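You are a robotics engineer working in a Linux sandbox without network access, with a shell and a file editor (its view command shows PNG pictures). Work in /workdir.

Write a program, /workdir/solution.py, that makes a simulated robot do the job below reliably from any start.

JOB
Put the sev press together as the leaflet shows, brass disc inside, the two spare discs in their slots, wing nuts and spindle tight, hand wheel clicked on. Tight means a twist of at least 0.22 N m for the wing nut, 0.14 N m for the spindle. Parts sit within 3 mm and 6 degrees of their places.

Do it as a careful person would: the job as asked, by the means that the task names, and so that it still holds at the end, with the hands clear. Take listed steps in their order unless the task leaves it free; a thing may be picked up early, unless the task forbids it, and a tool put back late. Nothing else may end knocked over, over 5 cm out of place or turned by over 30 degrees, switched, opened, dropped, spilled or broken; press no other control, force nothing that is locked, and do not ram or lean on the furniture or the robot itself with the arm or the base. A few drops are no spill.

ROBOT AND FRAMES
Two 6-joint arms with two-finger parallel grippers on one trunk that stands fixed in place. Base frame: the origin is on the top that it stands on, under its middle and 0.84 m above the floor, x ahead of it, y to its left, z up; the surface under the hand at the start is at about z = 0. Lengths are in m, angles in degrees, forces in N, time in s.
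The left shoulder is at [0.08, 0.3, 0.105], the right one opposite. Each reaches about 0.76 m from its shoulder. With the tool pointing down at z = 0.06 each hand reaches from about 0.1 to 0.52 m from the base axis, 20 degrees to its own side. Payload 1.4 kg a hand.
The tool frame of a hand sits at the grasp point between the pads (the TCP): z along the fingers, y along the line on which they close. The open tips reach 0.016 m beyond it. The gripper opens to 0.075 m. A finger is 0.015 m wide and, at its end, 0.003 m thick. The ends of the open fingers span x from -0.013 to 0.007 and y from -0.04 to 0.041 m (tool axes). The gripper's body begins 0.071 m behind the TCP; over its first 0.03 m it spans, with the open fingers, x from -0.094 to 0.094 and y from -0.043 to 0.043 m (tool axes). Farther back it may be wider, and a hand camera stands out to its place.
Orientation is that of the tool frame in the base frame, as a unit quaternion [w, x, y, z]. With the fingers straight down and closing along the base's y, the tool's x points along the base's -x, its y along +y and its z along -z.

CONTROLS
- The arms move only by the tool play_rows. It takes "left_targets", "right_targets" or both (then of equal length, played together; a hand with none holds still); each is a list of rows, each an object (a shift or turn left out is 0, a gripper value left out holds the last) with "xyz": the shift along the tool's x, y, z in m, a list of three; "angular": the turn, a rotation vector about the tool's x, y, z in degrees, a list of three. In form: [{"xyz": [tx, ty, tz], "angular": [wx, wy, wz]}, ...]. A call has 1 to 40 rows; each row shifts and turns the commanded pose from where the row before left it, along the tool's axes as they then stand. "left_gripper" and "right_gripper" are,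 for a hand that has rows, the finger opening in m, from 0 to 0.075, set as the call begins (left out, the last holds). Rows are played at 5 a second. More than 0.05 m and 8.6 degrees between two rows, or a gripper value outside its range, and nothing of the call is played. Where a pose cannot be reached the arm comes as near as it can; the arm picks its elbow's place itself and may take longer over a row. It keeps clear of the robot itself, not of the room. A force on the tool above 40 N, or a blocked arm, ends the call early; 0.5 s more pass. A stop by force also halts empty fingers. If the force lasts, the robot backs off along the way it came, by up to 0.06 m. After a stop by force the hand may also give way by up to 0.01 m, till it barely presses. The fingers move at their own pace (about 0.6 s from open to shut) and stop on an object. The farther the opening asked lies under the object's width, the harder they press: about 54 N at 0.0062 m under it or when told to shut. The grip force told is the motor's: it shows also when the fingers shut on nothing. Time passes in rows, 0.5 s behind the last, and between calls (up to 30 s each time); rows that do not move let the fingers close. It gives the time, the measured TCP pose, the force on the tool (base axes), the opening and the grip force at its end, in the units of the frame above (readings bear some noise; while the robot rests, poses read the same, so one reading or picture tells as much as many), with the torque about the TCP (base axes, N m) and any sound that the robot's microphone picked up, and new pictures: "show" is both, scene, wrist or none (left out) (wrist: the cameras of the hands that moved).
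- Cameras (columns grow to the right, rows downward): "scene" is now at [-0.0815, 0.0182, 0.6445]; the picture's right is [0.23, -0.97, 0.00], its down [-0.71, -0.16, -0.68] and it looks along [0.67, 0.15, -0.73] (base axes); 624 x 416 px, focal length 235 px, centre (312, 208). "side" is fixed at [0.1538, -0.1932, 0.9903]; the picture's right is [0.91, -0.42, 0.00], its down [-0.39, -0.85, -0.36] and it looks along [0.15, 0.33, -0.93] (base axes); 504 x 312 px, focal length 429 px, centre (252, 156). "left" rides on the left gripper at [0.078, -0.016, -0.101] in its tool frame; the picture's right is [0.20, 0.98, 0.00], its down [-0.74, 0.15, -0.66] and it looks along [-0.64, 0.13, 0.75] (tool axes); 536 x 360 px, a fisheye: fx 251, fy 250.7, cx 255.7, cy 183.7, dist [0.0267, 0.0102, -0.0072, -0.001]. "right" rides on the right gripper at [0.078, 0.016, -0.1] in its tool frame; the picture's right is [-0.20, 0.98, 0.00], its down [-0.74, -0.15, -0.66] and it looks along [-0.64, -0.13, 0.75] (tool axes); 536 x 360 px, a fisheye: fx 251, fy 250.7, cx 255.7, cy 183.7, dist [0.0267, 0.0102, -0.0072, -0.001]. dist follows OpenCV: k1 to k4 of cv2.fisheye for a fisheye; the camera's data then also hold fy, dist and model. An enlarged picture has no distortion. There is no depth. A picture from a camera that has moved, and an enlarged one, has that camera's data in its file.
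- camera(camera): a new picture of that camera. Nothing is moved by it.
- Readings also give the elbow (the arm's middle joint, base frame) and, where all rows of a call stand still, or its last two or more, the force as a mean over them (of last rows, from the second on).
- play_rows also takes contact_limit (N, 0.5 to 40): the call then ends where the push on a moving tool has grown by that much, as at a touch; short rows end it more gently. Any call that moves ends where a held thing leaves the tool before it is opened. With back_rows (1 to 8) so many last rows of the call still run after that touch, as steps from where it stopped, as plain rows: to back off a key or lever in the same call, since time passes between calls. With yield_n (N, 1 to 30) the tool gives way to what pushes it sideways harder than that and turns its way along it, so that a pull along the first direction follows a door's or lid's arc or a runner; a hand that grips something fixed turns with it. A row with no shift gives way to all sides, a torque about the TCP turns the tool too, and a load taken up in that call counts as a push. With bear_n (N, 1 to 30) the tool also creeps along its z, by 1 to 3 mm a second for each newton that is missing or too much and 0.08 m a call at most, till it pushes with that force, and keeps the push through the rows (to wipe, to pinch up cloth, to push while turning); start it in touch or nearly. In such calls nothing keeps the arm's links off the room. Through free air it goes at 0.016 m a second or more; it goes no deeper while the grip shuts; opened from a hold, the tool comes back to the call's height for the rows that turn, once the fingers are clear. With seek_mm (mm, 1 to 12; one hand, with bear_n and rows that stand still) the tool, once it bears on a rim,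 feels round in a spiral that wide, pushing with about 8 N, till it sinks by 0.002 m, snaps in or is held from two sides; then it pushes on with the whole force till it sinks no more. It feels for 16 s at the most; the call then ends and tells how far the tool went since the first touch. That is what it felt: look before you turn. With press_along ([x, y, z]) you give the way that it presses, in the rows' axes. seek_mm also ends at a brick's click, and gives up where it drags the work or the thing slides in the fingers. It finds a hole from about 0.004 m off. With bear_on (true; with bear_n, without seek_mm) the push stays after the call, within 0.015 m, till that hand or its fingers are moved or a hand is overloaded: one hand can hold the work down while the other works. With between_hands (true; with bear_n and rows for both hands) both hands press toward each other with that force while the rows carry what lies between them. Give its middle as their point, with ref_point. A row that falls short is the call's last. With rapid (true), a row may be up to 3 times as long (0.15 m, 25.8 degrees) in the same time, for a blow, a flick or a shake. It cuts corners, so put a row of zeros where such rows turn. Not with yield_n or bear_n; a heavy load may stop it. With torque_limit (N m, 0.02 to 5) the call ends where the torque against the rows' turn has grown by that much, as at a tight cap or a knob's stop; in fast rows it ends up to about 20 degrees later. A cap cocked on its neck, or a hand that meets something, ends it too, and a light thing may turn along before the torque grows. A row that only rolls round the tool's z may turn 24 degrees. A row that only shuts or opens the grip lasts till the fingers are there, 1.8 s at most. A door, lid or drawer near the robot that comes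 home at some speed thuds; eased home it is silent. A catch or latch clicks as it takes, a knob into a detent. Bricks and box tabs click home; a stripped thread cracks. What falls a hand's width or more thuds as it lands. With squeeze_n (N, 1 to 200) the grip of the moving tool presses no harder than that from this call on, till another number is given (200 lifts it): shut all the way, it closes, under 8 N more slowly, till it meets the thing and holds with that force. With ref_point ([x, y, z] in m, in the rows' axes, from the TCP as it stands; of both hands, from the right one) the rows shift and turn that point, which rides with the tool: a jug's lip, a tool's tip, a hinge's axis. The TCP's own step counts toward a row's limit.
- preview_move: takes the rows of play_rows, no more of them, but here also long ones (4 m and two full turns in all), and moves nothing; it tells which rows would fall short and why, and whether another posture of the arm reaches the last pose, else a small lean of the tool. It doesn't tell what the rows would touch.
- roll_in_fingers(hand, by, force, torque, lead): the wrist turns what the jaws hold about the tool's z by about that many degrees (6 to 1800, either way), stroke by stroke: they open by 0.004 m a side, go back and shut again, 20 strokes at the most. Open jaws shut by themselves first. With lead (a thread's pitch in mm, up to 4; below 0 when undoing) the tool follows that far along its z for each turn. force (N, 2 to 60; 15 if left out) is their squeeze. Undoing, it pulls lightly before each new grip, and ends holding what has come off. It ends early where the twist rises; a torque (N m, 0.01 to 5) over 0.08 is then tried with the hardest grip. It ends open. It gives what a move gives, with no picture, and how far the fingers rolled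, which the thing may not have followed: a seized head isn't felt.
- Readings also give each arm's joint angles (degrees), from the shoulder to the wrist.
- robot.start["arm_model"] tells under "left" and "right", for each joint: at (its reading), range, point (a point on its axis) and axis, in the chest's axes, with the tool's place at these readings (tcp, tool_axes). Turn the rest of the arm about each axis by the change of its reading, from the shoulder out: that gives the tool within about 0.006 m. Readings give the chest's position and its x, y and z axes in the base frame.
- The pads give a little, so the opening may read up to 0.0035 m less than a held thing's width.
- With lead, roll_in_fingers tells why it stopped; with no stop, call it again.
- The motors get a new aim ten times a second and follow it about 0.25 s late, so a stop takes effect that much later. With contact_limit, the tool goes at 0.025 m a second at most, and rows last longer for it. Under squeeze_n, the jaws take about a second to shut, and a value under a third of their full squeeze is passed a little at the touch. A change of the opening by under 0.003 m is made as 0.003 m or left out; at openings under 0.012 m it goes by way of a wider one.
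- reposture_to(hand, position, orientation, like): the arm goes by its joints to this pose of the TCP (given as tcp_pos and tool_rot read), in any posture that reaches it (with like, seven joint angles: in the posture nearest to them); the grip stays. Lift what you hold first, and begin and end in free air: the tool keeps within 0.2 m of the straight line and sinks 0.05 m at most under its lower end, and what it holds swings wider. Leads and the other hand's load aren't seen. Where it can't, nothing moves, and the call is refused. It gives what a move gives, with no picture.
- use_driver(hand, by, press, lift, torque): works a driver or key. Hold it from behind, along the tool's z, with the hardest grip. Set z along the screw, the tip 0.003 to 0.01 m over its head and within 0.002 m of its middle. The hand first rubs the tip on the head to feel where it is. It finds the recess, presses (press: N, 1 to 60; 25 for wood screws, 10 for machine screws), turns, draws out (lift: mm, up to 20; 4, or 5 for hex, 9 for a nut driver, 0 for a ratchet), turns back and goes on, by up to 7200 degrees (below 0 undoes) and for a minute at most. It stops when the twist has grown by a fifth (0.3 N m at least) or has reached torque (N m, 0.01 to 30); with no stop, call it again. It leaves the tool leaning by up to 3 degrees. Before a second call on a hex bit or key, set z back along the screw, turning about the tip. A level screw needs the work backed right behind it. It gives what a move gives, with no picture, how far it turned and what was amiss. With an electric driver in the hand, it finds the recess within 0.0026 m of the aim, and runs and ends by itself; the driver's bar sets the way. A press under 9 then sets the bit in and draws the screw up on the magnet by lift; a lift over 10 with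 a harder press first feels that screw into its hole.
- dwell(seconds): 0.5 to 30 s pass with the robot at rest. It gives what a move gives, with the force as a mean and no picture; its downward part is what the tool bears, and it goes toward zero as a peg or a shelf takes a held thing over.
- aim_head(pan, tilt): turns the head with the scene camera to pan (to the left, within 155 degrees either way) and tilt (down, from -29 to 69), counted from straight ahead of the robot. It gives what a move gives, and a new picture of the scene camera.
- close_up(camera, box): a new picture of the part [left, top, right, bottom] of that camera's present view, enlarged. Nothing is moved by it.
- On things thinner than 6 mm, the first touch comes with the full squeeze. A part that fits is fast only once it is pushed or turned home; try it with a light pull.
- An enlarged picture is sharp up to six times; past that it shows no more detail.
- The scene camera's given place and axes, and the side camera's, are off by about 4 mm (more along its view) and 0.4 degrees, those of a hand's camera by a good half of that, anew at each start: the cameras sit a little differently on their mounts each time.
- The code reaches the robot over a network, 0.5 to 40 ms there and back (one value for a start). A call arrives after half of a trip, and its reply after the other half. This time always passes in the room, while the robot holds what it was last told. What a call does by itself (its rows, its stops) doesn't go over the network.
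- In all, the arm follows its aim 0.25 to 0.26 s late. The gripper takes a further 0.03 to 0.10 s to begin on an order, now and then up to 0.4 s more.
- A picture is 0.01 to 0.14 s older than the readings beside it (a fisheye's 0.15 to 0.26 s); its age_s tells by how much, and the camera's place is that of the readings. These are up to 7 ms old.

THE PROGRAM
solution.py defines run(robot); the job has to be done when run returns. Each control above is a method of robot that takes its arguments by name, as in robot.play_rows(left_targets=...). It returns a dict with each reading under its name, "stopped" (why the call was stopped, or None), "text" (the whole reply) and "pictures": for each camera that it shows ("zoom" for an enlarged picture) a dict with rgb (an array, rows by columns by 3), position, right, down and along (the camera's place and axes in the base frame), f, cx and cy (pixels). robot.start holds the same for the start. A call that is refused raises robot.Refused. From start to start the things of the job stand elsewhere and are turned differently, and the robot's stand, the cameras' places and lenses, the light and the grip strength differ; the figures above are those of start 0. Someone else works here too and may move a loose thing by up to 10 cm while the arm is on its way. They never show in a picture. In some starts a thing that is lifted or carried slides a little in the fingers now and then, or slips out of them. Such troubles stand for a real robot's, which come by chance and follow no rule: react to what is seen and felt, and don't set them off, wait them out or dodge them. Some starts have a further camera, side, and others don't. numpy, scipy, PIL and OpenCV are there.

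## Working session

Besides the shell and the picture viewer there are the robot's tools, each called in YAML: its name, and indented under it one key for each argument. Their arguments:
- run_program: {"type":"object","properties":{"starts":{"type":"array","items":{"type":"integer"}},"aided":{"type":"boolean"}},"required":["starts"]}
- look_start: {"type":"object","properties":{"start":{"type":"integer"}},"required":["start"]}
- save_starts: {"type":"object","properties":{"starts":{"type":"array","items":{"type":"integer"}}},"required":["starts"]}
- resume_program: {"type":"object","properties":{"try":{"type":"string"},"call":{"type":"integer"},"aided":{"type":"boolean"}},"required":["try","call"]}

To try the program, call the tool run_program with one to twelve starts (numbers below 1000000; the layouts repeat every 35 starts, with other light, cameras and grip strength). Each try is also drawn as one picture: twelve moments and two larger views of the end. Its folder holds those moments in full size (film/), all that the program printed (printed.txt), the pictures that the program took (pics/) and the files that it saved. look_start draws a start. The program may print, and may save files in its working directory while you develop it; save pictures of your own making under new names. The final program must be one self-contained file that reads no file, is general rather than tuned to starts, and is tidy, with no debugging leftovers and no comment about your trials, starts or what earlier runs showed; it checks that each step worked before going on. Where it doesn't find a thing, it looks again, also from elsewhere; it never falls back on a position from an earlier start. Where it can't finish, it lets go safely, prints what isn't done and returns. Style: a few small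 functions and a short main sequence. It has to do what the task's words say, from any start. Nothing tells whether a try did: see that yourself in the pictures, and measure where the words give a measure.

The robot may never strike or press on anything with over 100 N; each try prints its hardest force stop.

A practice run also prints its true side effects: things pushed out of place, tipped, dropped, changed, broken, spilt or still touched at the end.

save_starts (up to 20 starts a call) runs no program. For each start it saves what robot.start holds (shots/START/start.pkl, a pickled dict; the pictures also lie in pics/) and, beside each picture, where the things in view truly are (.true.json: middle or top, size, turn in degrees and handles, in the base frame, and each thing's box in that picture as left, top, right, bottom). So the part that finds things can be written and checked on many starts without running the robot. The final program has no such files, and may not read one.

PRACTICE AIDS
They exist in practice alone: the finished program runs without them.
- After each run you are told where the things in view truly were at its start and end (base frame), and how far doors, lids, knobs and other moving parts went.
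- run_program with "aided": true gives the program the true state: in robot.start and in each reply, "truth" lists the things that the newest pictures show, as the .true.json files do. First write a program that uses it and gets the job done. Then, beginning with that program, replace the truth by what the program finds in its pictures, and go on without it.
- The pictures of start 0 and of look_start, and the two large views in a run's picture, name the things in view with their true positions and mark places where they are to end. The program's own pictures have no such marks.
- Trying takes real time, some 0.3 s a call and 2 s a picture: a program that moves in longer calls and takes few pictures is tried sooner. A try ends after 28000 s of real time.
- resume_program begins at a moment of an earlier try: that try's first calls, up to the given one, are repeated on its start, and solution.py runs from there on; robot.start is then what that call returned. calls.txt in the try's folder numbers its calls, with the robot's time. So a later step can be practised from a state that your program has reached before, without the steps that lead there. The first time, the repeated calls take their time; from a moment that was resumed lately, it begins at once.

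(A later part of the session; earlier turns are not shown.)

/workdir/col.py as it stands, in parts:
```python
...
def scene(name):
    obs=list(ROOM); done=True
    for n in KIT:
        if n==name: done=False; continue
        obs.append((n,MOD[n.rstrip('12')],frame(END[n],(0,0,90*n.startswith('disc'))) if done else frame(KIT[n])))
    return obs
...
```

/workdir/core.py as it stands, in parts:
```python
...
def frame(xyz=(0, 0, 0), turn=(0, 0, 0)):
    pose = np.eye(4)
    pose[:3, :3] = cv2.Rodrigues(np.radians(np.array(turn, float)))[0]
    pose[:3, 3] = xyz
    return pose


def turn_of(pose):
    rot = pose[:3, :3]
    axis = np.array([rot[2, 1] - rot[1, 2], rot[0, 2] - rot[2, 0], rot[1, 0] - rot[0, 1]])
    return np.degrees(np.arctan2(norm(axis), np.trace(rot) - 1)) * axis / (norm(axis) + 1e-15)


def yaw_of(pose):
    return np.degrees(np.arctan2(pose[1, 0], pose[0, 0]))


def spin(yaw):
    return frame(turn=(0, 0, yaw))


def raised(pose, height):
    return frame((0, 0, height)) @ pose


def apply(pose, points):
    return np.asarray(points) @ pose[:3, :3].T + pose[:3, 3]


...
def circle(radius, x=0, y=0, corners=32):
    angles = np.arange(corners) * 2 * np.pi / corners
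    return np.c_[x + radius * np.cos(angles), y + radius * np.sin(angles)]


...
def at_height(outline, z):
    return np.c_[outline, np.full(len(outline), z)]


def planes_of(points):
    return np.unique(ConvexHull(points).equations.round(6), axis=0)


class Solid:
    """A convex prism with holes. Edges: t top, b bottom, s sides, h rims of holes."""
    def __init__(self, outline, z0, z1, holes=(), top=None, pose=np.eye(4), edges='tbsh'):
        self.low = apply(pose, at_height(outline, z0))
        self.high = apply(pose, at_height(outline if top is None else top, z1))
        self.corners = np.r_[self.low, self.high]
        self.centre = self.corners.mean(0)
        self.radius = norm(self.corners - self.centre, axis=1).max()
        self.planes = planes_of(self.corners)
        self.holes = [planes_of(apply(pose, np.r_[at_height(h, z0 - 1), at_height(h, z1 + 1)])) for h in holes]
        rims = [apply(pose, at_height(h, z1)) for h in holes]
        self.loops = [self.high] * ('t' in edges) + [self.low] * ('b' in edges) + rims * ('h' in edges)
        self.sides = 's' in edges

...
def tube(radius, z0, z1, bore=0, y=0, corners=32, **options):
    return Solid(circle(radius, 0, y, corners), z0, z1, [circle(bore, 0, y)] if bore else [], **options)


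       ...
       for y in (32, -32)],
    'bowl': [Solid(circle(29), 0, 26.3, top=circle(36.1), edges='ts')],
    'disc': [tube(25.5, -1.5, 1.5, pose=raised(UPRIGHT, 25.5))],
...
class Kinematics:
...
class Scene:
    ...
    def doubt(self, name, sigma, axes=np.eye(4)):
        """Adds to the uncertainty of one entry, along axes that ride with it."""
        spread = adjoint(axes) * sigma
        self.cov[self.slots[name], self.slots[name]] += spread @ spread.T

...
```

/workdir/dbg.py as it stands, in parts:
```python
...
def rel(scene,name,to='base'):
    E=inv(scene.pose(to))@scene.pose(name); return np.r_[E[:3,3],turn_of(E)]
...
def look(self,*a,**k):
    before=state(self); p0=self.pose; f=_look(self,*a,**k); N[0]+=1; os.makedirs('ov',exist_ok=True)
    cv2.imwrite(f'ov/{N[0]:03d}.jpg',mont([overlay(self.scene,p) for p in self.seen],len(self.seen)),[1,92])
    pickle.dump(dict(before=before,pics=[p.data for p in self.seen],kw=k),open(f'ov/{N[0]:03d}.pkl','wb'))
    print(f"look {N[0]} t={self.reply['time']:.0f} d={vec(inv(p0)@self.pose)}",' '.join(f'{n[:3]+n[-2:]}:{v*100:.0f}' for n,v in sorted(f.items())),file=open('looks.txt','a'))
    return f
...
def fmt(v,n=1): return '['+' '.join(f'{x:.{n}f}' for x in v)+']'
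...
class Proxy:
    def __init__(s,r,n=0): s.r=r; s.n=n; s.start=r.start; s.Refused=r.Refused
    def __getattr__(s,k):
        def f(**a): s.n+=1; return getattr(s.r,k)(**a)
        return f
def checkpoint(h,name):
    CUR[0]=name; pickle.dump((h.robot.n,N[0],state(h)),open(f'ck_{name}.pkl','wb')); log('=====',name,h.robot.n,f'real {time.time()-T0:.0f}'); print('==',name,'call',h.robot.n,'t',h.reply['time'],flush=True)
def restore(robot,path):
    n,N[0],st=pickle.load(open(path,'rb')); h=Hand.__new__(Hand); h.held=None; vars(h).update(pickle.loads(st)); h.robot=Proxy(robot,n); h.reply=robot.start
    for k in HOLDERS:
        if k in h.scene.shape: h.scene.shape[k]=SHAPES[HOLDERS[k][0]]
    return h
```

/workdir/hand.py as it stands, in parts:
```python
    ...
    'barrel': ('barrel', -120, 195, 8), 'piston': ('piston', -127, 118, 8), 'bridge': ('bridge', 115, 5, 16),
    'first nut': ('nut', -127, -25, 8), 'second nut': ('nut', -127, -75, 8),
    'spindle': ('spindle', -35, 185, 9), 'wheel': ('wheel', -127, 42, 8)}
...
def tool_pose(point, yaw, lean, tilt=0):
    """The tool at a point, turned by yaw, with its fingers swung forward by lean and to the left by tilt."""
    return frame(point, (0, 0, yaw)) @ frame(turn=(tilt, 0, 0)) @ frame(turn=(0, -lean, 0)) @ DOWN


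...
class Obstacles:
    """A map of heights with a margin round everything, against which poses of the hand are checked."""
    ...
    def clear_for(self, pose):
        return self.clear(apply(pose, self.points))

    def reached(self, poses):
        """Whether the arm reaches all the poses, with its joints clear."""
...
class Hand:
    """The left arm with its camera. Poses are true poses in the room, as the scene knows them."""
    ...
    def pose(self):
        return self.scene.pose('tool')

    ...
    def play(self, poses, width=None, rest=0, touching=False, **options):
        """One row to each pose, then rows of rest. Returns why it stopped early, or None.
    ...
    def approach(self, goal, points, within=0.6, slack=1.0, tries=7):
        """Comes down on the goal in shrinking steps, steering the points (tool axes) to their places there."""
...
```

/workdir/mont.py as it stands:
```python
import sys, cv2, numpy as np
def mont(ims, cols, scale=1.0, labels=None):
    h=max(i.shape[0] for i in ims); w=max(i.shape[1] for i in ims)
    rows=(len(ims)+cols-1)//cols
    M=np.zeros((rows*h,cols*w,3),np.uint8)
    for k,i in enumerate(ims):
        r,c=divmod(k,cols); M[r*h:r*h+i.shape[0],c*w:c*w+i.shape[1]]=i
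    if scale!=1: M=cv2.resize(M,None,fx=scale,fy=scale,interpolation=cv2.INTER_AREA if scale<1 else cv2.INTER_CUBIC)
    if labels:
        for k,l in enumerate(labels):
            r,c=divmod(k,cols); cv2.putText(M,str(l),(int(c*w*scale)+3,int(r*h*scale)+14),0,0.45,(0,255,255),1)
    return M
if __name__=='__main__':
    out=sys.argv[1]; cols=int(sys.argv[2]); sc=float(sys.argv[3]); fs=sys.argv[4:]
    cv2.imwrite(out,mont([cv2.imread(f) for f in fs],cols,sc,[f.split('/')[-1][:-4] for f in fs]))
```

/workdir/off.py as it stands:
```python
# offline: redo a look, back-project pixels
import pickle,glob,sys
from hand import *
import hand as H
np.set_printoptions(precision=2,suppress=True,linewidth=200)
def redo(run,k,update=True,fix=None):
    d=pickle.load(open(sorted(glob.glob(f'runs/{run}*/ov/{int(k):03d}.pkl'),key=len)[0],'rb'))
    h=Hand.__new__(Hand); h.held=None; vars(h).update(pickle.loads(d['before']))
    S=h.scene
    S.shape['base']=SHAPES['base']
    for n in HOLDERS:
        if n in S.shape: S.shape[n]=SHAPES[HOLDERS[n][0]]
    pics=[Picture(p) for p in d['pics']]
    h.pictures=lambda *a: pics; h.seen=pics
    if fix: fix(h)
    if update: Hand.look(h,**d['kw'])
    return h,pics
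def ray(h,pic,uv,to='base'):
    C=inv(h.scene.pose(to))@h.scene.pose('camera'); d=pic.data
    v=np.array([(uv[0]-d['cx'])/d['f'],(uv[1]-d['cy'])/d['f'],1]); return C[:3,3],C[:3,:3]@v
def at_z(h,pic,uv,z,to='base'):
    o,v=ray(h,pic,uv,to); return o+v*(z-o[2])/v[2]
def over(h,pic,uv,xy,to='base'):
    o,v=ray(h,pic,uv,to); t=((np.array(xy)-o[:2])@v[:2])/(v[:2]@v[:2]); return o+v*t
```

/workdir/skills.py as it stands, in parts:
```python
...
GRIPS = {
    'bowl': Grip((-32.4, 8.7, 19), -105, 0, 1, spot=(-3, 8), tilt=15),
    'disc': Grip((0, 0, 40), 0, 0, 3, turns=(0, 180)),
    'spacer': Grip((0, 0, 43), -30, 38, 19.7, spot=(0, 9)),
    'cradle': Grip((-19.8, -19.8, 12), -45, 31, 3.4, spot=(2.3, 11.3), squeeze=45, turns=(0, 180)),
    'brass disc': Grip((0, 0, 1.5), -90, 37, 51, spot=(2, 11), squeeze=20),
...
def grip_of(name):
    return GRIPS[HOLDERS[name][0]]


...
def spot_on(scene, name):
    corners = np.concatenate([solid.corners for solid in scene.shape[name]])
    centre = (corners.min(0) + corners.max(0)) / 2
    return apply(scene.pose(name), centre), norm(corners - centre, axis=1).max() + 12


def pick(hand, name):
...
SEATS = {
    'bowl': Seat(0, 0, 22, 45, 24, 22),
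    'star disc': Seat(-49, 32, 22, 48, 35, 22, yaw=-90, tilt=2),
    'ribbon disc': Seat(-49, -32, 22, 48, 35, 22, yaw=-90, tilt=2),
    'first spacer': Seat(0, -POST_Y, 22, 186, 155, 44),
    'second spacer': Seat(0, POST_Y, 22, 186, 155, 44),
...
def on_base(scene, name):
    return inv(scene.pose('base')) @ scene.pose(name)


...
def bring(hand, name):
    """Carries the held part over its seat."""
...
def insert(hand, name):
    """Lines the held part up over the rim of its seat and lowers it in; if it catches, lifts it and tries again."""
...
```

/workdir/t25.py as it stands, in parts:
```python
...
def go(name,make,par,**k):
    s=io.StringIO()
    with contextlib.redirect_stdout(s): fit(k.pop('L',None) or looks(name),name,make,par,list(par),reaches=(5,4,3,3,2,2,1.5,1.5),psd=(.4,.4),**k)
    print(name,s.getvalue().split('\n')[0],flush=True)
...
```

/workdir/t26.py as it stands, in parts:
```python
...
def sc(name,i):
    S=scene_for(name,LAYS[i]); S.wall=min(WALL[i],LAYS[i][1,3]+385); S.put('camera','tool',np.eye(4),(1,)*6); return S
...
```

View /workdir/tmp/a.png

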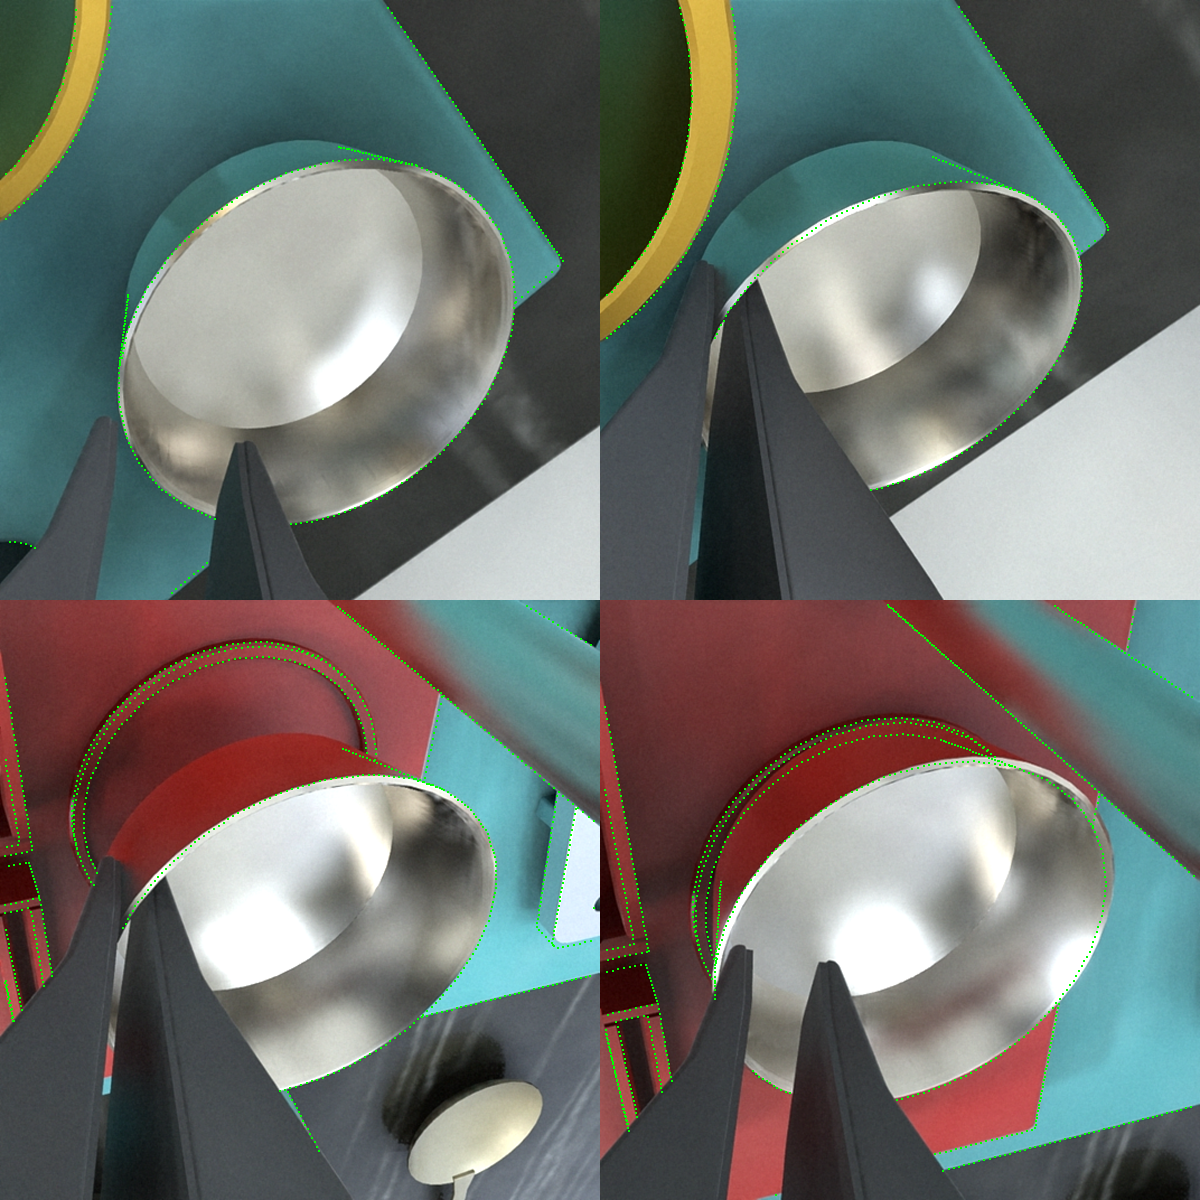

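```bash
cd /workdir; python - <<'E'
import re
s=open('core.py').read()
s=s.replace("""        self.holes = [planes_of(apply(pose, np.r_[at_height(h, z0 - 1), at_height(h, z1 + 1)])) for h in holes]
""","""        taper = 1 if top is None else norm(outline) / norm(top)
        self.holes = [planes_of(apply(pose, np.r_[at_height(h * taper, z0 - 1), at_height(h, z1 + 1)])) for h in holes]
""")
open('core.py','w').write(s)
E
cat > t29.py <<'E'
from t25 import *
L=[('017_start9',5),('017_start9',6),('017_start12',5),('017_start12',6),('015_start1',5),('015_start1',6),('017_start2',5),('017_start2',6),('015_start12',5),('015_start12',6)]
mk=lambda r0,r1,h,rf,zf,z0:[Solid(circle(r0),z0,h,[circle(35.2)],top=circle(r1),edges='tbs'),tube(rf,0,zf,edges='t')]
go('bowl',mk,dict(r0=30,r1=36.1,h=26.3,rf=28,zf=2.5,z0=0),L=L,show=[(0,1),(2,1),(5,1),(7,1)])
E
python t29.py
```

```text
bowl fit 0.851 r0=30.08(0.05) r1=36.05(0.04) h=26.37(0.18) rf=28.86(0.04) zf=3.16(0.20) z0=2.33(0.22)
```

View /workdir/tmp/a.png

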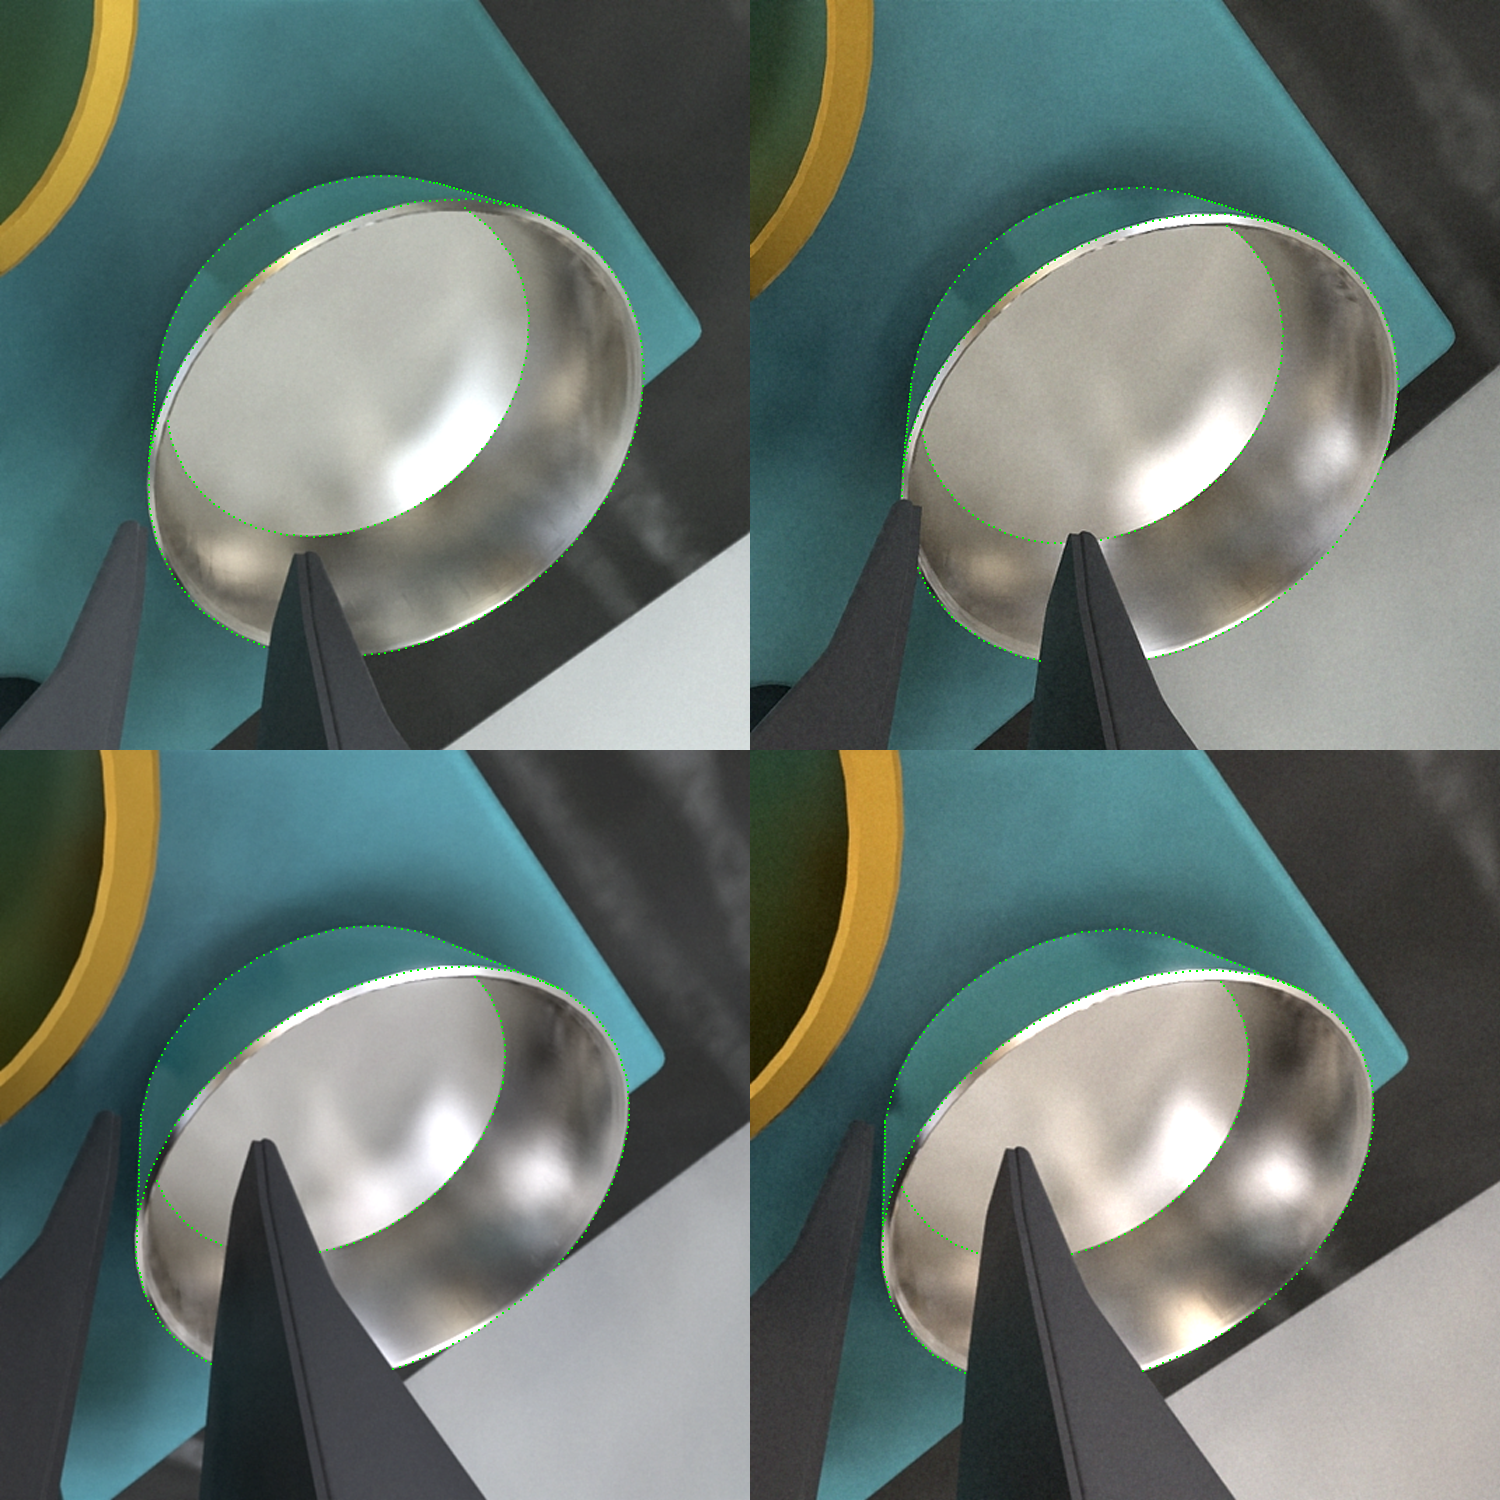

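```bash
cd /workdir; python - <<'E'
s=open('core.py').read()
s=s.replace("""    'bowl': [Solid(circle(29), 0, 26.3, top=circle(36.1), edges='ts')],""","""    'bowl': [Solid(circle(30.1), 2.2, 26.3, [circle(35.2)], top=circle(36.05), edges='tbs'), tube(28.85, 0, 3.1, edges='t')],""")
open('core.py','w').write(s)
E
cat > t30.py <<'E'
from off import *
import dbg,skills as K; Hand.look=dbg._look
for run in ('017_start9','015_start9','017_start12','015_start1','017_start2','015_start12'):
  for k in (7,8,9,10):
    def fix(h):
        S=h.scene
        if S.parent['bowl']=='tool': S.doubt('bowl',(1.5,1,1.5,3,3,3),K.GRIPS['bowl'].axes); h.held=('bowl',K.GRIPS['bowl'].axes)
        else: S.doubt('bowl',(2,2,1,2,2,0))
    try: h,p=redo(run,k,fix=fix)
    except Exception as e: print(e); continue
    Hand.look(h); S=h.scene; g=K.GRIPS['bowl']
    print(run,k,round(h.fits['bowl'],2),dbg.fmt(dbg.rel(S,'bowl')),dbg.fmt(np.r_[apply(S.local['bowl'],g.point)-g.spot,turn_of(S.local['bowl']@g.tool)]) if S.parent['bowl']=='tool' else '')
E
python t30.py
```

```text
017_start9 7 0.8 [-119.5 295.5 7.1 1.3 0.3 140.7] [-2.0 -1.8 1.1 -0.2 0.7 -0.4]
017_start9 8 0.91 [-5.1 0.6 48.1 1.2 0.2 0.4] [-1.5 -2.6 -0.6 0.5 1.2 -0.5]
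017_start9 9 0.9 [-0.9 4.6 35.3 4.1 -1.0 2.1] [-1.5 -2.4 0.1 0.0 4.4 -1.4]
017_start9 10 0.85 [-0.1 6.0 23.7 4.0 0.0 0.7] 
015_start9 7 0.92 [-119.5 293.2 8.8 2.0 1.0 139.1] [0.3 -2.5 -0.6 -0.5 1.1 2.0]
015_start9 8 0.91 [-5.1 1.5 47.5 1.3 -0.6 -0.0] [0.5 -2.5 -0.6 0.3 1.2 2.6]
015_start9 9 0.91 [-0.6 3.1 35.3 1.4 -0.6 0.0] [0.7 -2.5 -0.6 0.3 1.2 2.9]
015_start9 10 0.89 [-0.9 4.6 23.3 3.4 0.7 0.4] 
017_start12 7 0.64 [-120.4 298.9 7.3 2.9 1.0 140.1] [-2.0 -1.0 2.5 -0.4 2.3 0.5]
017_start12 8 0.92 [-5.6 1.3 50.6 1.3 -0.4 1.0] [-1.1 -2.6 -0.7 -0.2 3.1 -0.2]
017_start12 9 0.93 [-1.0 2.6 35.9 1.6 -0.3 1.0] [-1.3 -2.6 -0.5 -0.2 3.2 -0.5]
017_start12 10 0.87 [1.3 1.3 21.5 -0.3 -0.1 -0.2] 
015_start1 7 0.88 [-121.3 294.7 8.6 0.8 0.9 139.6] [-0.4 -2.4 -0.4 0.3 0.5 1.2]
015_start1 8 0.91 [-4.3 1.9 47.0 1.4 -1.2 0.3] [-0.3 -2.4 -0.6 0.5 0.8 1.2]
015_start1 9 0.91 [-1.6 1.8 33.4 1.5 -0.6 0.2] [-0.2 -2.4 -0.5 0.5 0.8 1.4]
015_start1 10 0.84 [0.9 1.7 21.5 -0.3 -0.2 0.5] 
017_start2 7 0.65 [-103.0 302.2 8.0 3.0 0.7 137.4] [-1.9 -1.3 2.3 -0.0 1.8 0.5]
017_start2 8 0.91 [-6.2 4.7 46.8 1.4 0.4 1.8] [-1.6 -2.5 0.8 -0.2 2.9 -1.4]
017_start2 9 0.91 [-2.2 2.6 34.8 1.1 -1.3 1.2] [-1.2 -2.5 0.8 -0.2 2.8 -0.6]
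017_start2 10 0.85 [1.3 0.8 22.1 -0.5 0.7 0.2] 
015_start12 7 0.67 [-119.3 297.7 6.3 1.7 -0.3 140.0] [-2.0 -1.2 3.1 -0.3 0.3 0.4]
015_start12 8 0.92 [-4.9 -1.7 51.2 0.7 -1.9 -0.1] [0.3 -2.6 -0.2 0.1 0.4 2.2]
015_start12 9 0.92 [-2.0 3.3 33.9 1.2 -1.1 0.8] [0.2 -2.5 -0.1 0.1 0.5 2.1]
015_start12 10 0.85 [0.1 1.8 21.5 -0.3 -0.2 0.0] 
```

```bash
cd /workdir; sed -i "s/'bowl': Grip((-32.4, 8.7, 19), -105, 0, 1, /'bowl': Grip((-30, 8, 19), -105, 0, 4, /" skills.py; cat plan.py t26.py; grep -h " pick n0" runs/01[57]_start*/trace.txt | awk '{print $(NF-4)}' | tr '\n' ' '
```

```text
# offline feasibility of grips with the run-time obstacle map
import pickle,json
from skills import *
np.set_printoptions(precision=1,suppress=True,linewidth=200)
LAYS=[]
for s in range(35):
    b=json.load(open(f'shots/{s}/pics/000_scene.true.json'))['things'][0]
    LAYS.append(frame((b["centre"][0]*1000,b["centre"][1]*1000,0),(0,0,b["yaw"]+90))@frame((7.6,0,0)))
P=np.array([[*L[:2,3],yaw_of(L)] for L in LAYS])
EXT=[LAYS[i] for i in sorted({*P.argmin(0),*P.argmax(0),np.hypot(P[:,0]-60,P[:,1]-300).argmax()})]
WALLY=355; KEEP_OUT=FLOUR_BOWL+LEAFLET+[Solid(rect(-600,600,WALLY,700),0,900)]
KIN=Kinematics(pickle.load(open('shots/0/start.pkl','rb')))
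def scene_for(name,L):
    S=Scene(KIN,['mat','base',*HOLDERS]); S.put('mat',None,L,STANDING); S.put('base','mat',np.eye(4),STANDING); S.shape.update(mat=SHAPES['mat'],base=SHAPES['base']); done=True
    for n,(k,*p) in HOLDERS.items():
        done=done and n!=name; S.put(n,'base',SEATS[n].pose if done else frame(p),STANDING); S.shape[n]=SHAPES[k]
    return S
class Room:
    def __init__(s,name,width,skip=()):
        s.name=name; s.S=scene_for(name,np.eye(4)); s.pts=cloud(gripper_shape(width)+CAMERA_BODY)
        s.obs=[(n,s.S.pose(n),sol) for n in s.S.shape if n not in(name,'mat',*skip) for sol in s.S.shape[n]]+[('wall',np.eye(4),k) for k in KEEP_OUT]
    def gap(s,T):
        X=apply(T,s.pts); best=(X[:,2].min()-8+5,'floor')
        for n,p,sol in s.obs:
            Q=apply(inv(p),X); Q=Q[norm(Q-sol.centre,axis=1)<sol.radius+30]
            if len(Q):
                d=(Q@sol.planes[:,:3].T+sol.planes[:,3]).max(1)
                for h in sol.holes[:1]: d=np.maximum(d,-(Q@h[:,:3].T+h[:,3])[:,np.abs(h[:,2])<.5].max(1))
                best=min(best,(d.min(),n))
        return best
    def reach(s,T):
        out=(99,0)
        for L in EXT:
            q=KIN.inverse(L@T)
            if q is None: return (-99,0)
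            m=np.minimum(q-KIN.range[:,0],KIN.range[:,1]-q); wall=WALLY-45-apply(inv(L),KIN.motors(q))[:,1].max()
            out=min(out,(m.min(),m.argmin()+1),(wall/2,9))
        return out
    def text(s,T,up):
        g=min(s.gap(T),s.gap(raised(T,up/2)),s.gap(raised(T,up))); r=min(s.reach(T),s.reach(raised(T,up))); return f'{g[0]:.0f}{g[1][:4]}/r{r[0]:.0f}j{r[1]}'+('*' if g[0]>4 and r[0]>3 else ''),min(g[0],r[0]*1.5)
def table(name,grips,low=None,only=-99,skip=()):
    seat=SEATS[name]; w=grips[0][1].width; A=Room(name,min(w+14,75)); B=Room(name,min(w+8,75),skip)
    for label,g in grips:
        b=B.text(seat.at(low or seat.release)@g.tool,seat.clear-(low or seat.release))
        if b[1]<only: continue
        a=max([A.text(frame(HOLDERS[name][1:])@spin(t)@g.tool,45)+(t,) for t in g.turns if abs(yaw_of(spin(t)@g.axes))<120 and (len(g.turns)<20 or t%20==0)],key=lambda x:min(x[1],12),default=('-',-99,0))
        if a[1]>=only: print(label,'pick',a[0],'turn',a[2],'place',b[0],flush=True)
from plan import *
import time
WALL=[445,560,536,454,462,446,551,515,438,441,559,481,568,553,557,577,551,499,488,443,550,494,563,558,549,494,463,444,557,544,564,572,561,442,554]
def sc(name,i):
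    S=scene_for(name,LAYS[i]); S.wall=min(WALL[i],LAYS[i][1,3]+385); S.put('camera','tool',np.eye(4),(1,)*6); return S
if __name__=='__main__':
  import sys
  for name in sys.argv[1:] or SEATS:
    out=[]
    for i in (0,2,3,8,9,10,11,12,13,15,18,19,29,33):
        S=sc(name,i); g=grip_of(name); w=min(g.width+16,75)
        try:
            t=best_turn(S,name,w); T=S.pose(name)@spin(t)@g.tool
            m=max([m for m in (14,9,5,2,0) if Obstacles(S,w,m,[name]).clear_for(T)]); out.append(f'{yaw_of(spin(t)@g.axes):.0f}/{m}')
        except Trouble: out.append('NO')
    print(name,*out,flush=True)
w4.2/30 w2.3/30 w2.3/30 w19.1/29 w18.5/27 w4.0/50 w49.8/17 w48.1/5 w50.4/29 w0.0/14 w25.4/28 w4.1/31 w2.2/32 w2.2/31 w19.2/29 w19.2/28 w3.9/51 w49.8/20 w55.9/3 w50.4/31 w0.0/10 w25.3/28 w4.2/31 w2.3/32 w2.3/32 w19.2/30 w4.2/30 w2.2/32 w2.2/31 w19.3/29 w19.2/30 w3.9/48 w49.8/20 w50.5/4 w0.8/0 w13.2/29 w25.3/28 w4.2/28 w2.3/29 w2.3/29 w19.2/28 w19.0/26 w4.2/30 w2.3/32 w2.3/32 w19.2/30 w19.2/30 w3.9/52 w49.7/20 w45.5/3 
```

```bash
cd /workdir; cat > t31.py <<'E'
from t26 import *
for name,z,w in (('first nut',165,48),('second nut',165,48),('spindle',143,42),('spindle',168,42)):
  for lean in (24,28,32,36,40):
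    out=[]
    for i in (0,2,3,9,10,11,12,13,15,29,33):
        S=sc(name,i); S.put(name,'base',raised(SEATS[name].pose,z-SEATS[name].pose[2,3]),STANDING); g=grip_of(name)
        O=Obstacles(S,w,4,[name]); A=frame(S.pose(name)[:3,3]); ok=[]
        for y in range(-140,80,5):
            T=A@tool_pose(g.point,y,lean)@frame(-g.spot); ok.append(O.clear_for(T) and O.reached([T]))
        Y=np.arange(-140,80,5)[np.array(ok)]
        out.append(f'{Y.min()}..{Y.max()}'+('!' if (np.diff(Y)>5).any() else '') if len(Y) else 'NO')
    print(name,z,lean,*out,flush=True)
E
python t31.py
```

```text
first nut 165 24 -100..45 -90..65 -105..45 -105..45 -90..65 -95..55 -85..65 -90..65 -85..65 -85..65 -105..45
first nut 165 28 -100..45 -90..65 -105..45 -105..45 -90..65 -95..55 -85..65 -90..65 -85..65 -85..65 -105..45
first nut 165 32 -100..45 -90..65 -105..45 -105..45 -90..65 -95..55 -85..65 -90..65 -85..65 -85..65 -105..45
first nut 165 36 -100..50 -85..60 -105..45 -105..45 -85..65 -95..55 -85..65 -85..60 -85..65 -85..65 -105..45
first nut 165 40 -100..45 -85..60 -105..45 -105..45 -85..60 -95..55 -85..65 -85..60 -85..65 -85..65 -105..45
second nut 165 24 -100..15 -105..40 -100..10 -105..10 -110..40 -105..30 -100..45 -105..40 -105..45 -100..40 -100..15
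second nut 165 28 -105..20 -105..40 -105..15 -110..15 -110..40 -105..30 -100..45 -110..40 -105..45 -100..45 -105..20
second nut 165 32 -105..25 -105..40 -110..20 -110..20 -110..40 -110..30 -100..45 -110..40 -105..45 -100..45 -110..20
second nut 165 36 -110..25 -105..40 -110..20 -115..20 -110..40 -110..35 -100..45 -110..40 -105..45 -100..45 -110..25
second nut 165 40 -110..25 -105..40 -115..25 -115..25 -110..40 -110..35 -100..45 -105..40 -105..45 -100..45 -110..25
spindle 143 24 NO NO NO NO NO NO NO NO NO NO NO
spindle 143 28 NO NO NO NO NO NO NO NO NO NO NO
spindle 143 32 NO NO NO NO NO NO NO NO NO NO NO
spindle 143 36 NO NO NO NO NO NO NO NO NO NO NO
spindle 143 40 NO NO NO NO NO NO NO NO NO NO NO
spindle 168 24 -85..15 -80..35 -90..15 -90..15 -85..35 -85..25 -80..40 -85..35 -80..40 -80..40 -90..15
spindle 168 28 -90..20 -85..40 -95..20 -95..20 -85..40 -90..30 -80..45 -85..40 -85..40 -80..40 -95..20
spindle 168 32 -95..25 -85..40 -100..20 -100..20 -90..40 -95..35 -85..45 -90..40 -85..45 -85..45 -100..25
spindle 168 36 -95..30 -90..45 -100..25 -105..25 -90..40 -95..35 -85..45 -90..40 -85..45 -85..45 -100..25
spindle 168 40 -100..30 -90..45 -105..25 -105..25 -90..45 -95..35 -85..45 -90..40 -85..45 -85..45 -105..25
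```

```bash
cd /workdir; python - <<'E'
s=open('dbg.py').read()
s=s.replace("""        def f(**a): s.n+=1; return getattr(s.r,k)(**a)
""","""        def f(**a):
            s.n+=1; r=getattr(s.r,k)(**a)
            if r.get('truth') and k=='camera': s.truth=r['truth']
            return r
""").replace("s.r=r; s.n=n;","s.r=r; s.n=n; s.truth=None;")
open('dbg.py','w').write(s)
E
sed -n 1,12p runs/015_start12/calls.txt | cut -c1-200; python - <<'E'
import json
print(json.load(open('/workdir/shots/12/pics/000_scene.true.json'))['things'][-6:])
E
grep -n "stroke\|wing\|nut" -r runs/012_start9/printed.txt | head -20; ls runs/012_start9 | head -20
```

```text
1 1.2 s camera
2 1.2 s close_up
3 1.2 s camera
4 3.8 s play_rows
5 3.8 s camera
6 5.9 s play_rows
7 5.9 s camera
8 7.9 s play_rows
9 7.9 s camera
10 12.3 s play_rows
11 12.3 s camera
12 12.4 s close_up
[{'name': 'piston', 'centre': [0.247, 0.309, 0.035], 'size': [0.042, 0.042, 0.054], 'yaw': -90.0, 'tilt': 0, 'foot_top_z': [0.008, 0.062], 'box': [291, 181, 308, 203]}, {'name': 'top bridge', 'centre': [0.488, 0.194, 0.025], 'size': [0.152, 0.052, 0.018], 'yaw': -90.0, 'tilt': 0, 'foot_top_z': [0.016, 0.034], 'box': [360, 139, 414, 170]}, {'name': 'wing nut', 'centre': [0.246, 0.166, 0.018], 'size': [0.035, 0.015, 0.021], 'yaw': 0.0, 'tilt': 0, 'foot_top_z': [0.008, 0.029], 'box': [345, 216, 354, 228]}, {'name': 'wing nut', 'centre': [0.245, 0.116, 0.018], 'size': [0.035, 0.015, 0.021], 'yaw': 0.0, 'tilt': 0, 'foot_top_z': [0.008, 0.029], 'box': [364, 227, 373, 239]}, {'name': 'spindle', 'centre': [0.339, 0.375, 0.039], 'size': [0.028, 0.028, 0.061], 'yaw': -90.0, 'tilt': 0, 'foot_top_z': [0.009, 0.07], 'box': [294, 144, 305, 158]}, {'name': 'black hand wheel', 'centre': [0.246, 0.233, 0.02], 'size': [0.045, 0.045, 0.023],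 'yaw': -90.0, 'tilt': 0, 'foot_top_z': [0.008, 0.031], 'box': [315, 198, 335, 217]}]
calls.txt
ck_bowl.pkl
ck_star disc.pkl
film
film.png
looks.txt
ov
pics
printed.txt
solution.py
trace.txt
```

```bash
cd /workdir; cat > screws.py <<'E'
from skills import *

THREADED = (0.15, 0.15, 0.6, 0.3, 0.3, 6)


def round_axis(scene, name, yaw, sink=0):
    """The tool's pose in the grip of a screw that stands in its thread, at any yaw in the room."""
    grip = grip_of(name)
    return frame(scene.pose(name)[:3, 3] - (0, 0, sink), (0, 0, yaw - yaw_of(grip.axes))) @ grip.tool


def tool_yaw(hand):
    return yaw_of(hand.pose @ spin(90)) + 90


def swing(hand, name, yaw, sink=0, step=8, **options):
    start = tool_yaw(hand)
    yaws = np.linspace(start, yaw, 1 + int(np.ceil(abs(yaw - start) / step)))[1:]
    return hand.play([round_axis(hand.scene, name, at, sink) for at in yaws], **options)


def bearing(scene, name):
    x, y, _ = scene.pose('base')[:3, :3] @ SEATS[name].pose[:3, 3] + scene.pose('base')[:3, 3] - scene.kinematics.points[0]
    return np.degrees(np.arctan2(y, x))


def thread(scene, name, height, yaw):
    scene.put(name, 'base', frame((*SEATS[name].pose[:2, 3], height), (0, 0, yaw - yaw_of(scene.pose('base')))), THREADED)
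E
python - <<'E'
import sys; sys.path.insert(0,'/workdir')
from screws import *
for y in (-90,-30,40):
    T=tool_pose((0,0,0),y,28); print(y, yaw_of(T@spin(90)), KIN if 0 else '')
import pickle
print(Kinematics(pickle.load(open('/workdir/shots/0/start.pkl','rb'))).points)
E
```

```text
-90 6.6060479417335476e-15 
-30 60.00000000000001 
40 130.0 
[[ 60.1 300.1  64.1]
 [ 80.1 299.9 105. ]
 [195.6 299.1 342.4]
 [447.1 297.3 361.7]
 [484.8 297.1 286.8]
 [444.4 297.2 252.4]]
```

```bash
cd /workdir; sed -i 's/spin(90)) + 90/spin(90)) - 90/' screws.py; cat > solution.py <<'E'
import sys; sys.path.insert(0,'/workdir')
from dbg import *
from screws import *
def tr(h,n):
    t=[t for t in h.robot.truth or [] if n in t['name'] and t['centre'][2]>0.1]
    return [(x['foot_top_z'][0],x['yaw'],x['tilt']) for x in t]+[('base',x['centre'][:2],x['yaw']) for x in h.robot.truth or [] if 'base' in x['name']]
def run(robot):
    h=restore(robot,'/workdir/runs/015_start12/ck_first nut.pkl'); S=h.scene; n='first nut'; checkpoint(h,n)
    mid=bearing(S,n); print('bearing',mid)
    SEATS[n].pose=frame((0,62,162),(0,0,mid+45-yaw_of(S.pose('base'))))
    pick(h,n); bring(h,n); insert(h,n)
    z=on_base(S,n)[2,3]; print('z',z,tr(h,'nut'))
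    for k in range(34):
        y0=tool_yaw(h); a0=yaw_of(S.pose(n))
        if k: h.play([],width=0,rest=5,squeeze_n=25,touching=True)
        t0=h.reply['left_wrist_torque'][2]
        st=swing(h,n,mid-47,sink=2.5 if k<4 else 0.5,torque_limit=0.15,touching=True,rest=2)
        y1=tool_yaw(h); t1=h.reply['left_wrist_torque'][2]; w=h.width; F=h.reply['left_wrist_force']
        h.held=None; z=on_base(S,n)[2,3]-0.25*(k>0)
        h.play([],width=46,rest=2,touching=True)
        thread(S,n,z,a0+y1-y0)
        swing(h,n,mid+43,rest=1)
        f=h.look(spot_on(S,n)); a=yaw_of(S.pose(n))
        print(k,f'{y0:.0f}->{y1:.0f} w{w:.1f} T {t0} {t1} F{fmt(F)} turned {(a-a0+270)%360-270:.0f} z {on_base(S,n)[2,3]:.2f} fit {f.get(n,0):.2f} t{h.reply["time"]:.0f}',tr(h,'nut'),st,flush=True)
        if k in (20,23): checkpoint(h,n); os.rename(f'ck_{n}.pkl',f'ck_{k}.pkl')
        hi=mid+57; y=hi-(hi-a)%90
        if abs(y-tool_yaw(h))>2: swing(h,n,y)
        g=grip_of(n); h.approach(round_axis(S,n,y),[g.spot],1.0,1.0,3)
        if st and k>15: checkpoint(h,n); break
E
```

```text
(no output)
```

resume_program:
  try: "015_start12"
  call: 454
  aided: true

```text
start 12: the program ran to its end; ended at 677 s after 204 calls; force stops 0; side effects: none; picture: runs/019_start12/film.png
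truly, at the start (base frame, m): press base middle [0.365, 0.19, 0.092], turned -90.0 degrees; catch bowl middle [0.255, 0.486, 0.021], turned -90.0 degrees; black spacer middle [0.34, 0.49, 0.033], turned -90.0 degrees; black spacer middle [0.339, 0.435, 0.033], turned -90.0 degrees; disc cradle middle [0.489, 0.424, 0.026], turned -90.0 degrees; brass sev disc middle [0.412, 0.494, 0.018], turned -90.0 degrees; steel star disc middle [0.416, 0.324, 0.033], turned 180.0 degrees; copper ribbon disc middle [0.416, 0.364, 0.033], turned 180.0 degrees; red sealing ring middle [0.411, 0.424, 0.018], turned -90.0 degrees; brass barrel middle [0.254, 0.386, 0.043], turned -90.0 degrees; piston middle [0.247, 0.309, 0.035], turned -90.0 degrees; top bridge middle [0.488, 0.194, 0.025], turned -90.0 degrees; wing nut middle [0.246, 0.166, 0.018], turned 0.0 degrees; wing nut middle [0.245, 0.116, 0.018], turned 0.0 degrees; spindle middle [0.339, 0.375, 0.039], turned -90.0 degrees; black hand wheel middle [0.246, 0.233, 0.02], turned -90.0 degrees
truly, at the end (base frame, m): press base middle [0.365, 0.189, 0.092], turned -90.0 degrees; catch bowl middle [0.373, 0.191, 0.035], turned 128.0 degrees; black spacer middle [0.373, 0.252, 0.047], turned 170.0 degrees; black spacer middle [0.372, 0.127, 0.047], turned -120.0 degrees; disc cradle middle [0.372, 0.189, 0.081], turned -90.0 degrees; brass sev disc middle [0.372, 0.189, 0.079], turned 99.0 degrees; steel star disc middle [0.324, 0.22, 0.047], turned 89.0 degrees; copper ribbon disc middle [0.324, 0.156, 0.048], turned 89.0 degrees; red sealing ring middle [0.411, 0.425, 0.018], turned -90.0 degrees; brass barrel middle [0.373, 0.189, 0.116], turned -128.0 degrees; piston middle [0.247, 0.308, 0.035], turned -90.0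 degrees; top bridge middle [0.372, 0.19, 0.164], turned -90.0 degrees; wing nut middle [0.373, 0.251, 0.173], turned 35.0 degrees; wing nut middle [0.245, 0.115, 0.018], turned 0.0 degrees; spindle middle [0.339, 0.375, 0.039], turned -90.0 degrees; black hand wheel middle [0.246, 0.232, 0.02], turned -90.0 degrees
 34->-56 w14.0 T 0.03 0.06 F[-1.8 -0.6 0.1] turned -86 z 167.16 fit 0.52 t502 [(0.167, -55.0, 0), ('base', [0.365, 0.19], -90.0)] None
9 38->-55 w33.7 T -0.01 0.02 F[-0.7 0.3 0.3] turned -95 z 166.76 fit 0.63 t513 [(0.166, -147.0, 0), ('base', [0.365, 0.19], -90.0)] None
10 33->-55 w14.0 T -0.02 0.06 F[-0.8 -1.4 -1.0] turned -85 z 166.72 fit 0.53 t525 [(0.166, 126.0, 0), ('base', [0.365, 0.19], -90.0)] None
11 37->-55 w33.7 T 0.02 0.03 F[-0.6 -0.6 -0.3] turned -93 z 166.31 fit 0.60 t537 [(0.166, 34.0, 0), ('base', [0.365, 0.19], -90.0)] None
12 34->-55 w14.0 T -0.02 0.06 F[-0.2 0.2 0.2] turned -87 z 166.18 fit 0.54 t548 [(0.166, -54.0, 0), ('base', [0.365, 0.19], -90.0)] None
13 37->-55 w33.7 T 0.06 0.05 F[-0.6 -0.1 -0.4] turned -93 z 165.81 fit 0.63 t559 [(0.165, -146.0, 0), ('base', [0.365, 0.19], -90.0)] None
14 35->-55 w14.0 T -0.03 0.07 F[-0.5 0.5 -0.3] turned -87 z 165.71 fit 0.53 t572 [(0.165, 125.0, 0), ('base', [0.365, 0.19], -90.0)] None
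15 37->-55 w33.7 T 0.01 -0.01 F[-0.3 -0.9 0.9] turned -93 z 165.34 fit 0.62 t583 [(0.165, 34.0, 0), ('base', [0.365, 0.19], -90.0)] None
16 34->-55 w14.0 T -0.01 0.02 F[-0.6 -0.1 -0.4] turned -87 z 165.30 fit 0.54 t595 [(0.165, -54.0, 0), ('base', [0.365, 0.19], -90.0)] None
17 37->-55 w33.7 T 0.08 0.06 F[-0.2 -0.3 0.8] turned -94 z 164.87 fit 0.62 t605 [(0.164, -147.0, 0), ('base', [0.365, 0.19], -90.0)] None
18 33->-55 w14.0 T 0.0 0.03 F[-0.8 -1.2 -0.3] turned -85 z 164.85 fit 0.55 t618 [(0.164, 126.0, 0), ('base', [0.365, 0.19], -90.0)] None
19 37->-55 w33.7 T -0.04 0.08 F[0.0 -0.2 0.2] turned -94 z 164.43 fit 0.63 t629 [(0.164, 34.0, 0), ('base', [0.365, 0.189], -90.0)] None
20 34->-55 w14.0 T -0.04 0.07 F[-0.2 -0.8 1.2] turned -88 z 164.33 fit 0.56 t641 [(0.164, -55.0, 0), ('base', [0.365, 0.189], -90.0)] None
== first nut call 634 t 640.8
21 36->-55 w33.7 T 0.0 0.01 F[-0.6 -1.0 -0.7] turned -92 z 163.87 fit 0.64 t652 [(0.163, -146.0, 0), ('base', [0.365, 0.189], -90.0)] None
22 34->-55 w14.0 T -0.03 0.04 F[0.4 -0.8 -0.1] turned -87 z 163.89 fit 0.55 t664 [(0.163, 126.0, 0), ('base', [0.365, 0.189], -90.0)] None
STOP 652 stopped in row 13 (left hand): the torque grew by the amount asked; the commanded pose is 
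23 37->-54 w33.7 T 0.01 -0.05 F[0.3 -0.1 0.4] turned -91 z 163.51 fit 0.65 t675 [(0.163, 35.0, 0), ('base', [0.365, 0.189], -90.0)] stopped in row 13 (left hand): the torque grew by the amount asked; the commanded pose is now the measured one
== first nut call 656 t 674.9
== first nut call 658 t 676.6
```

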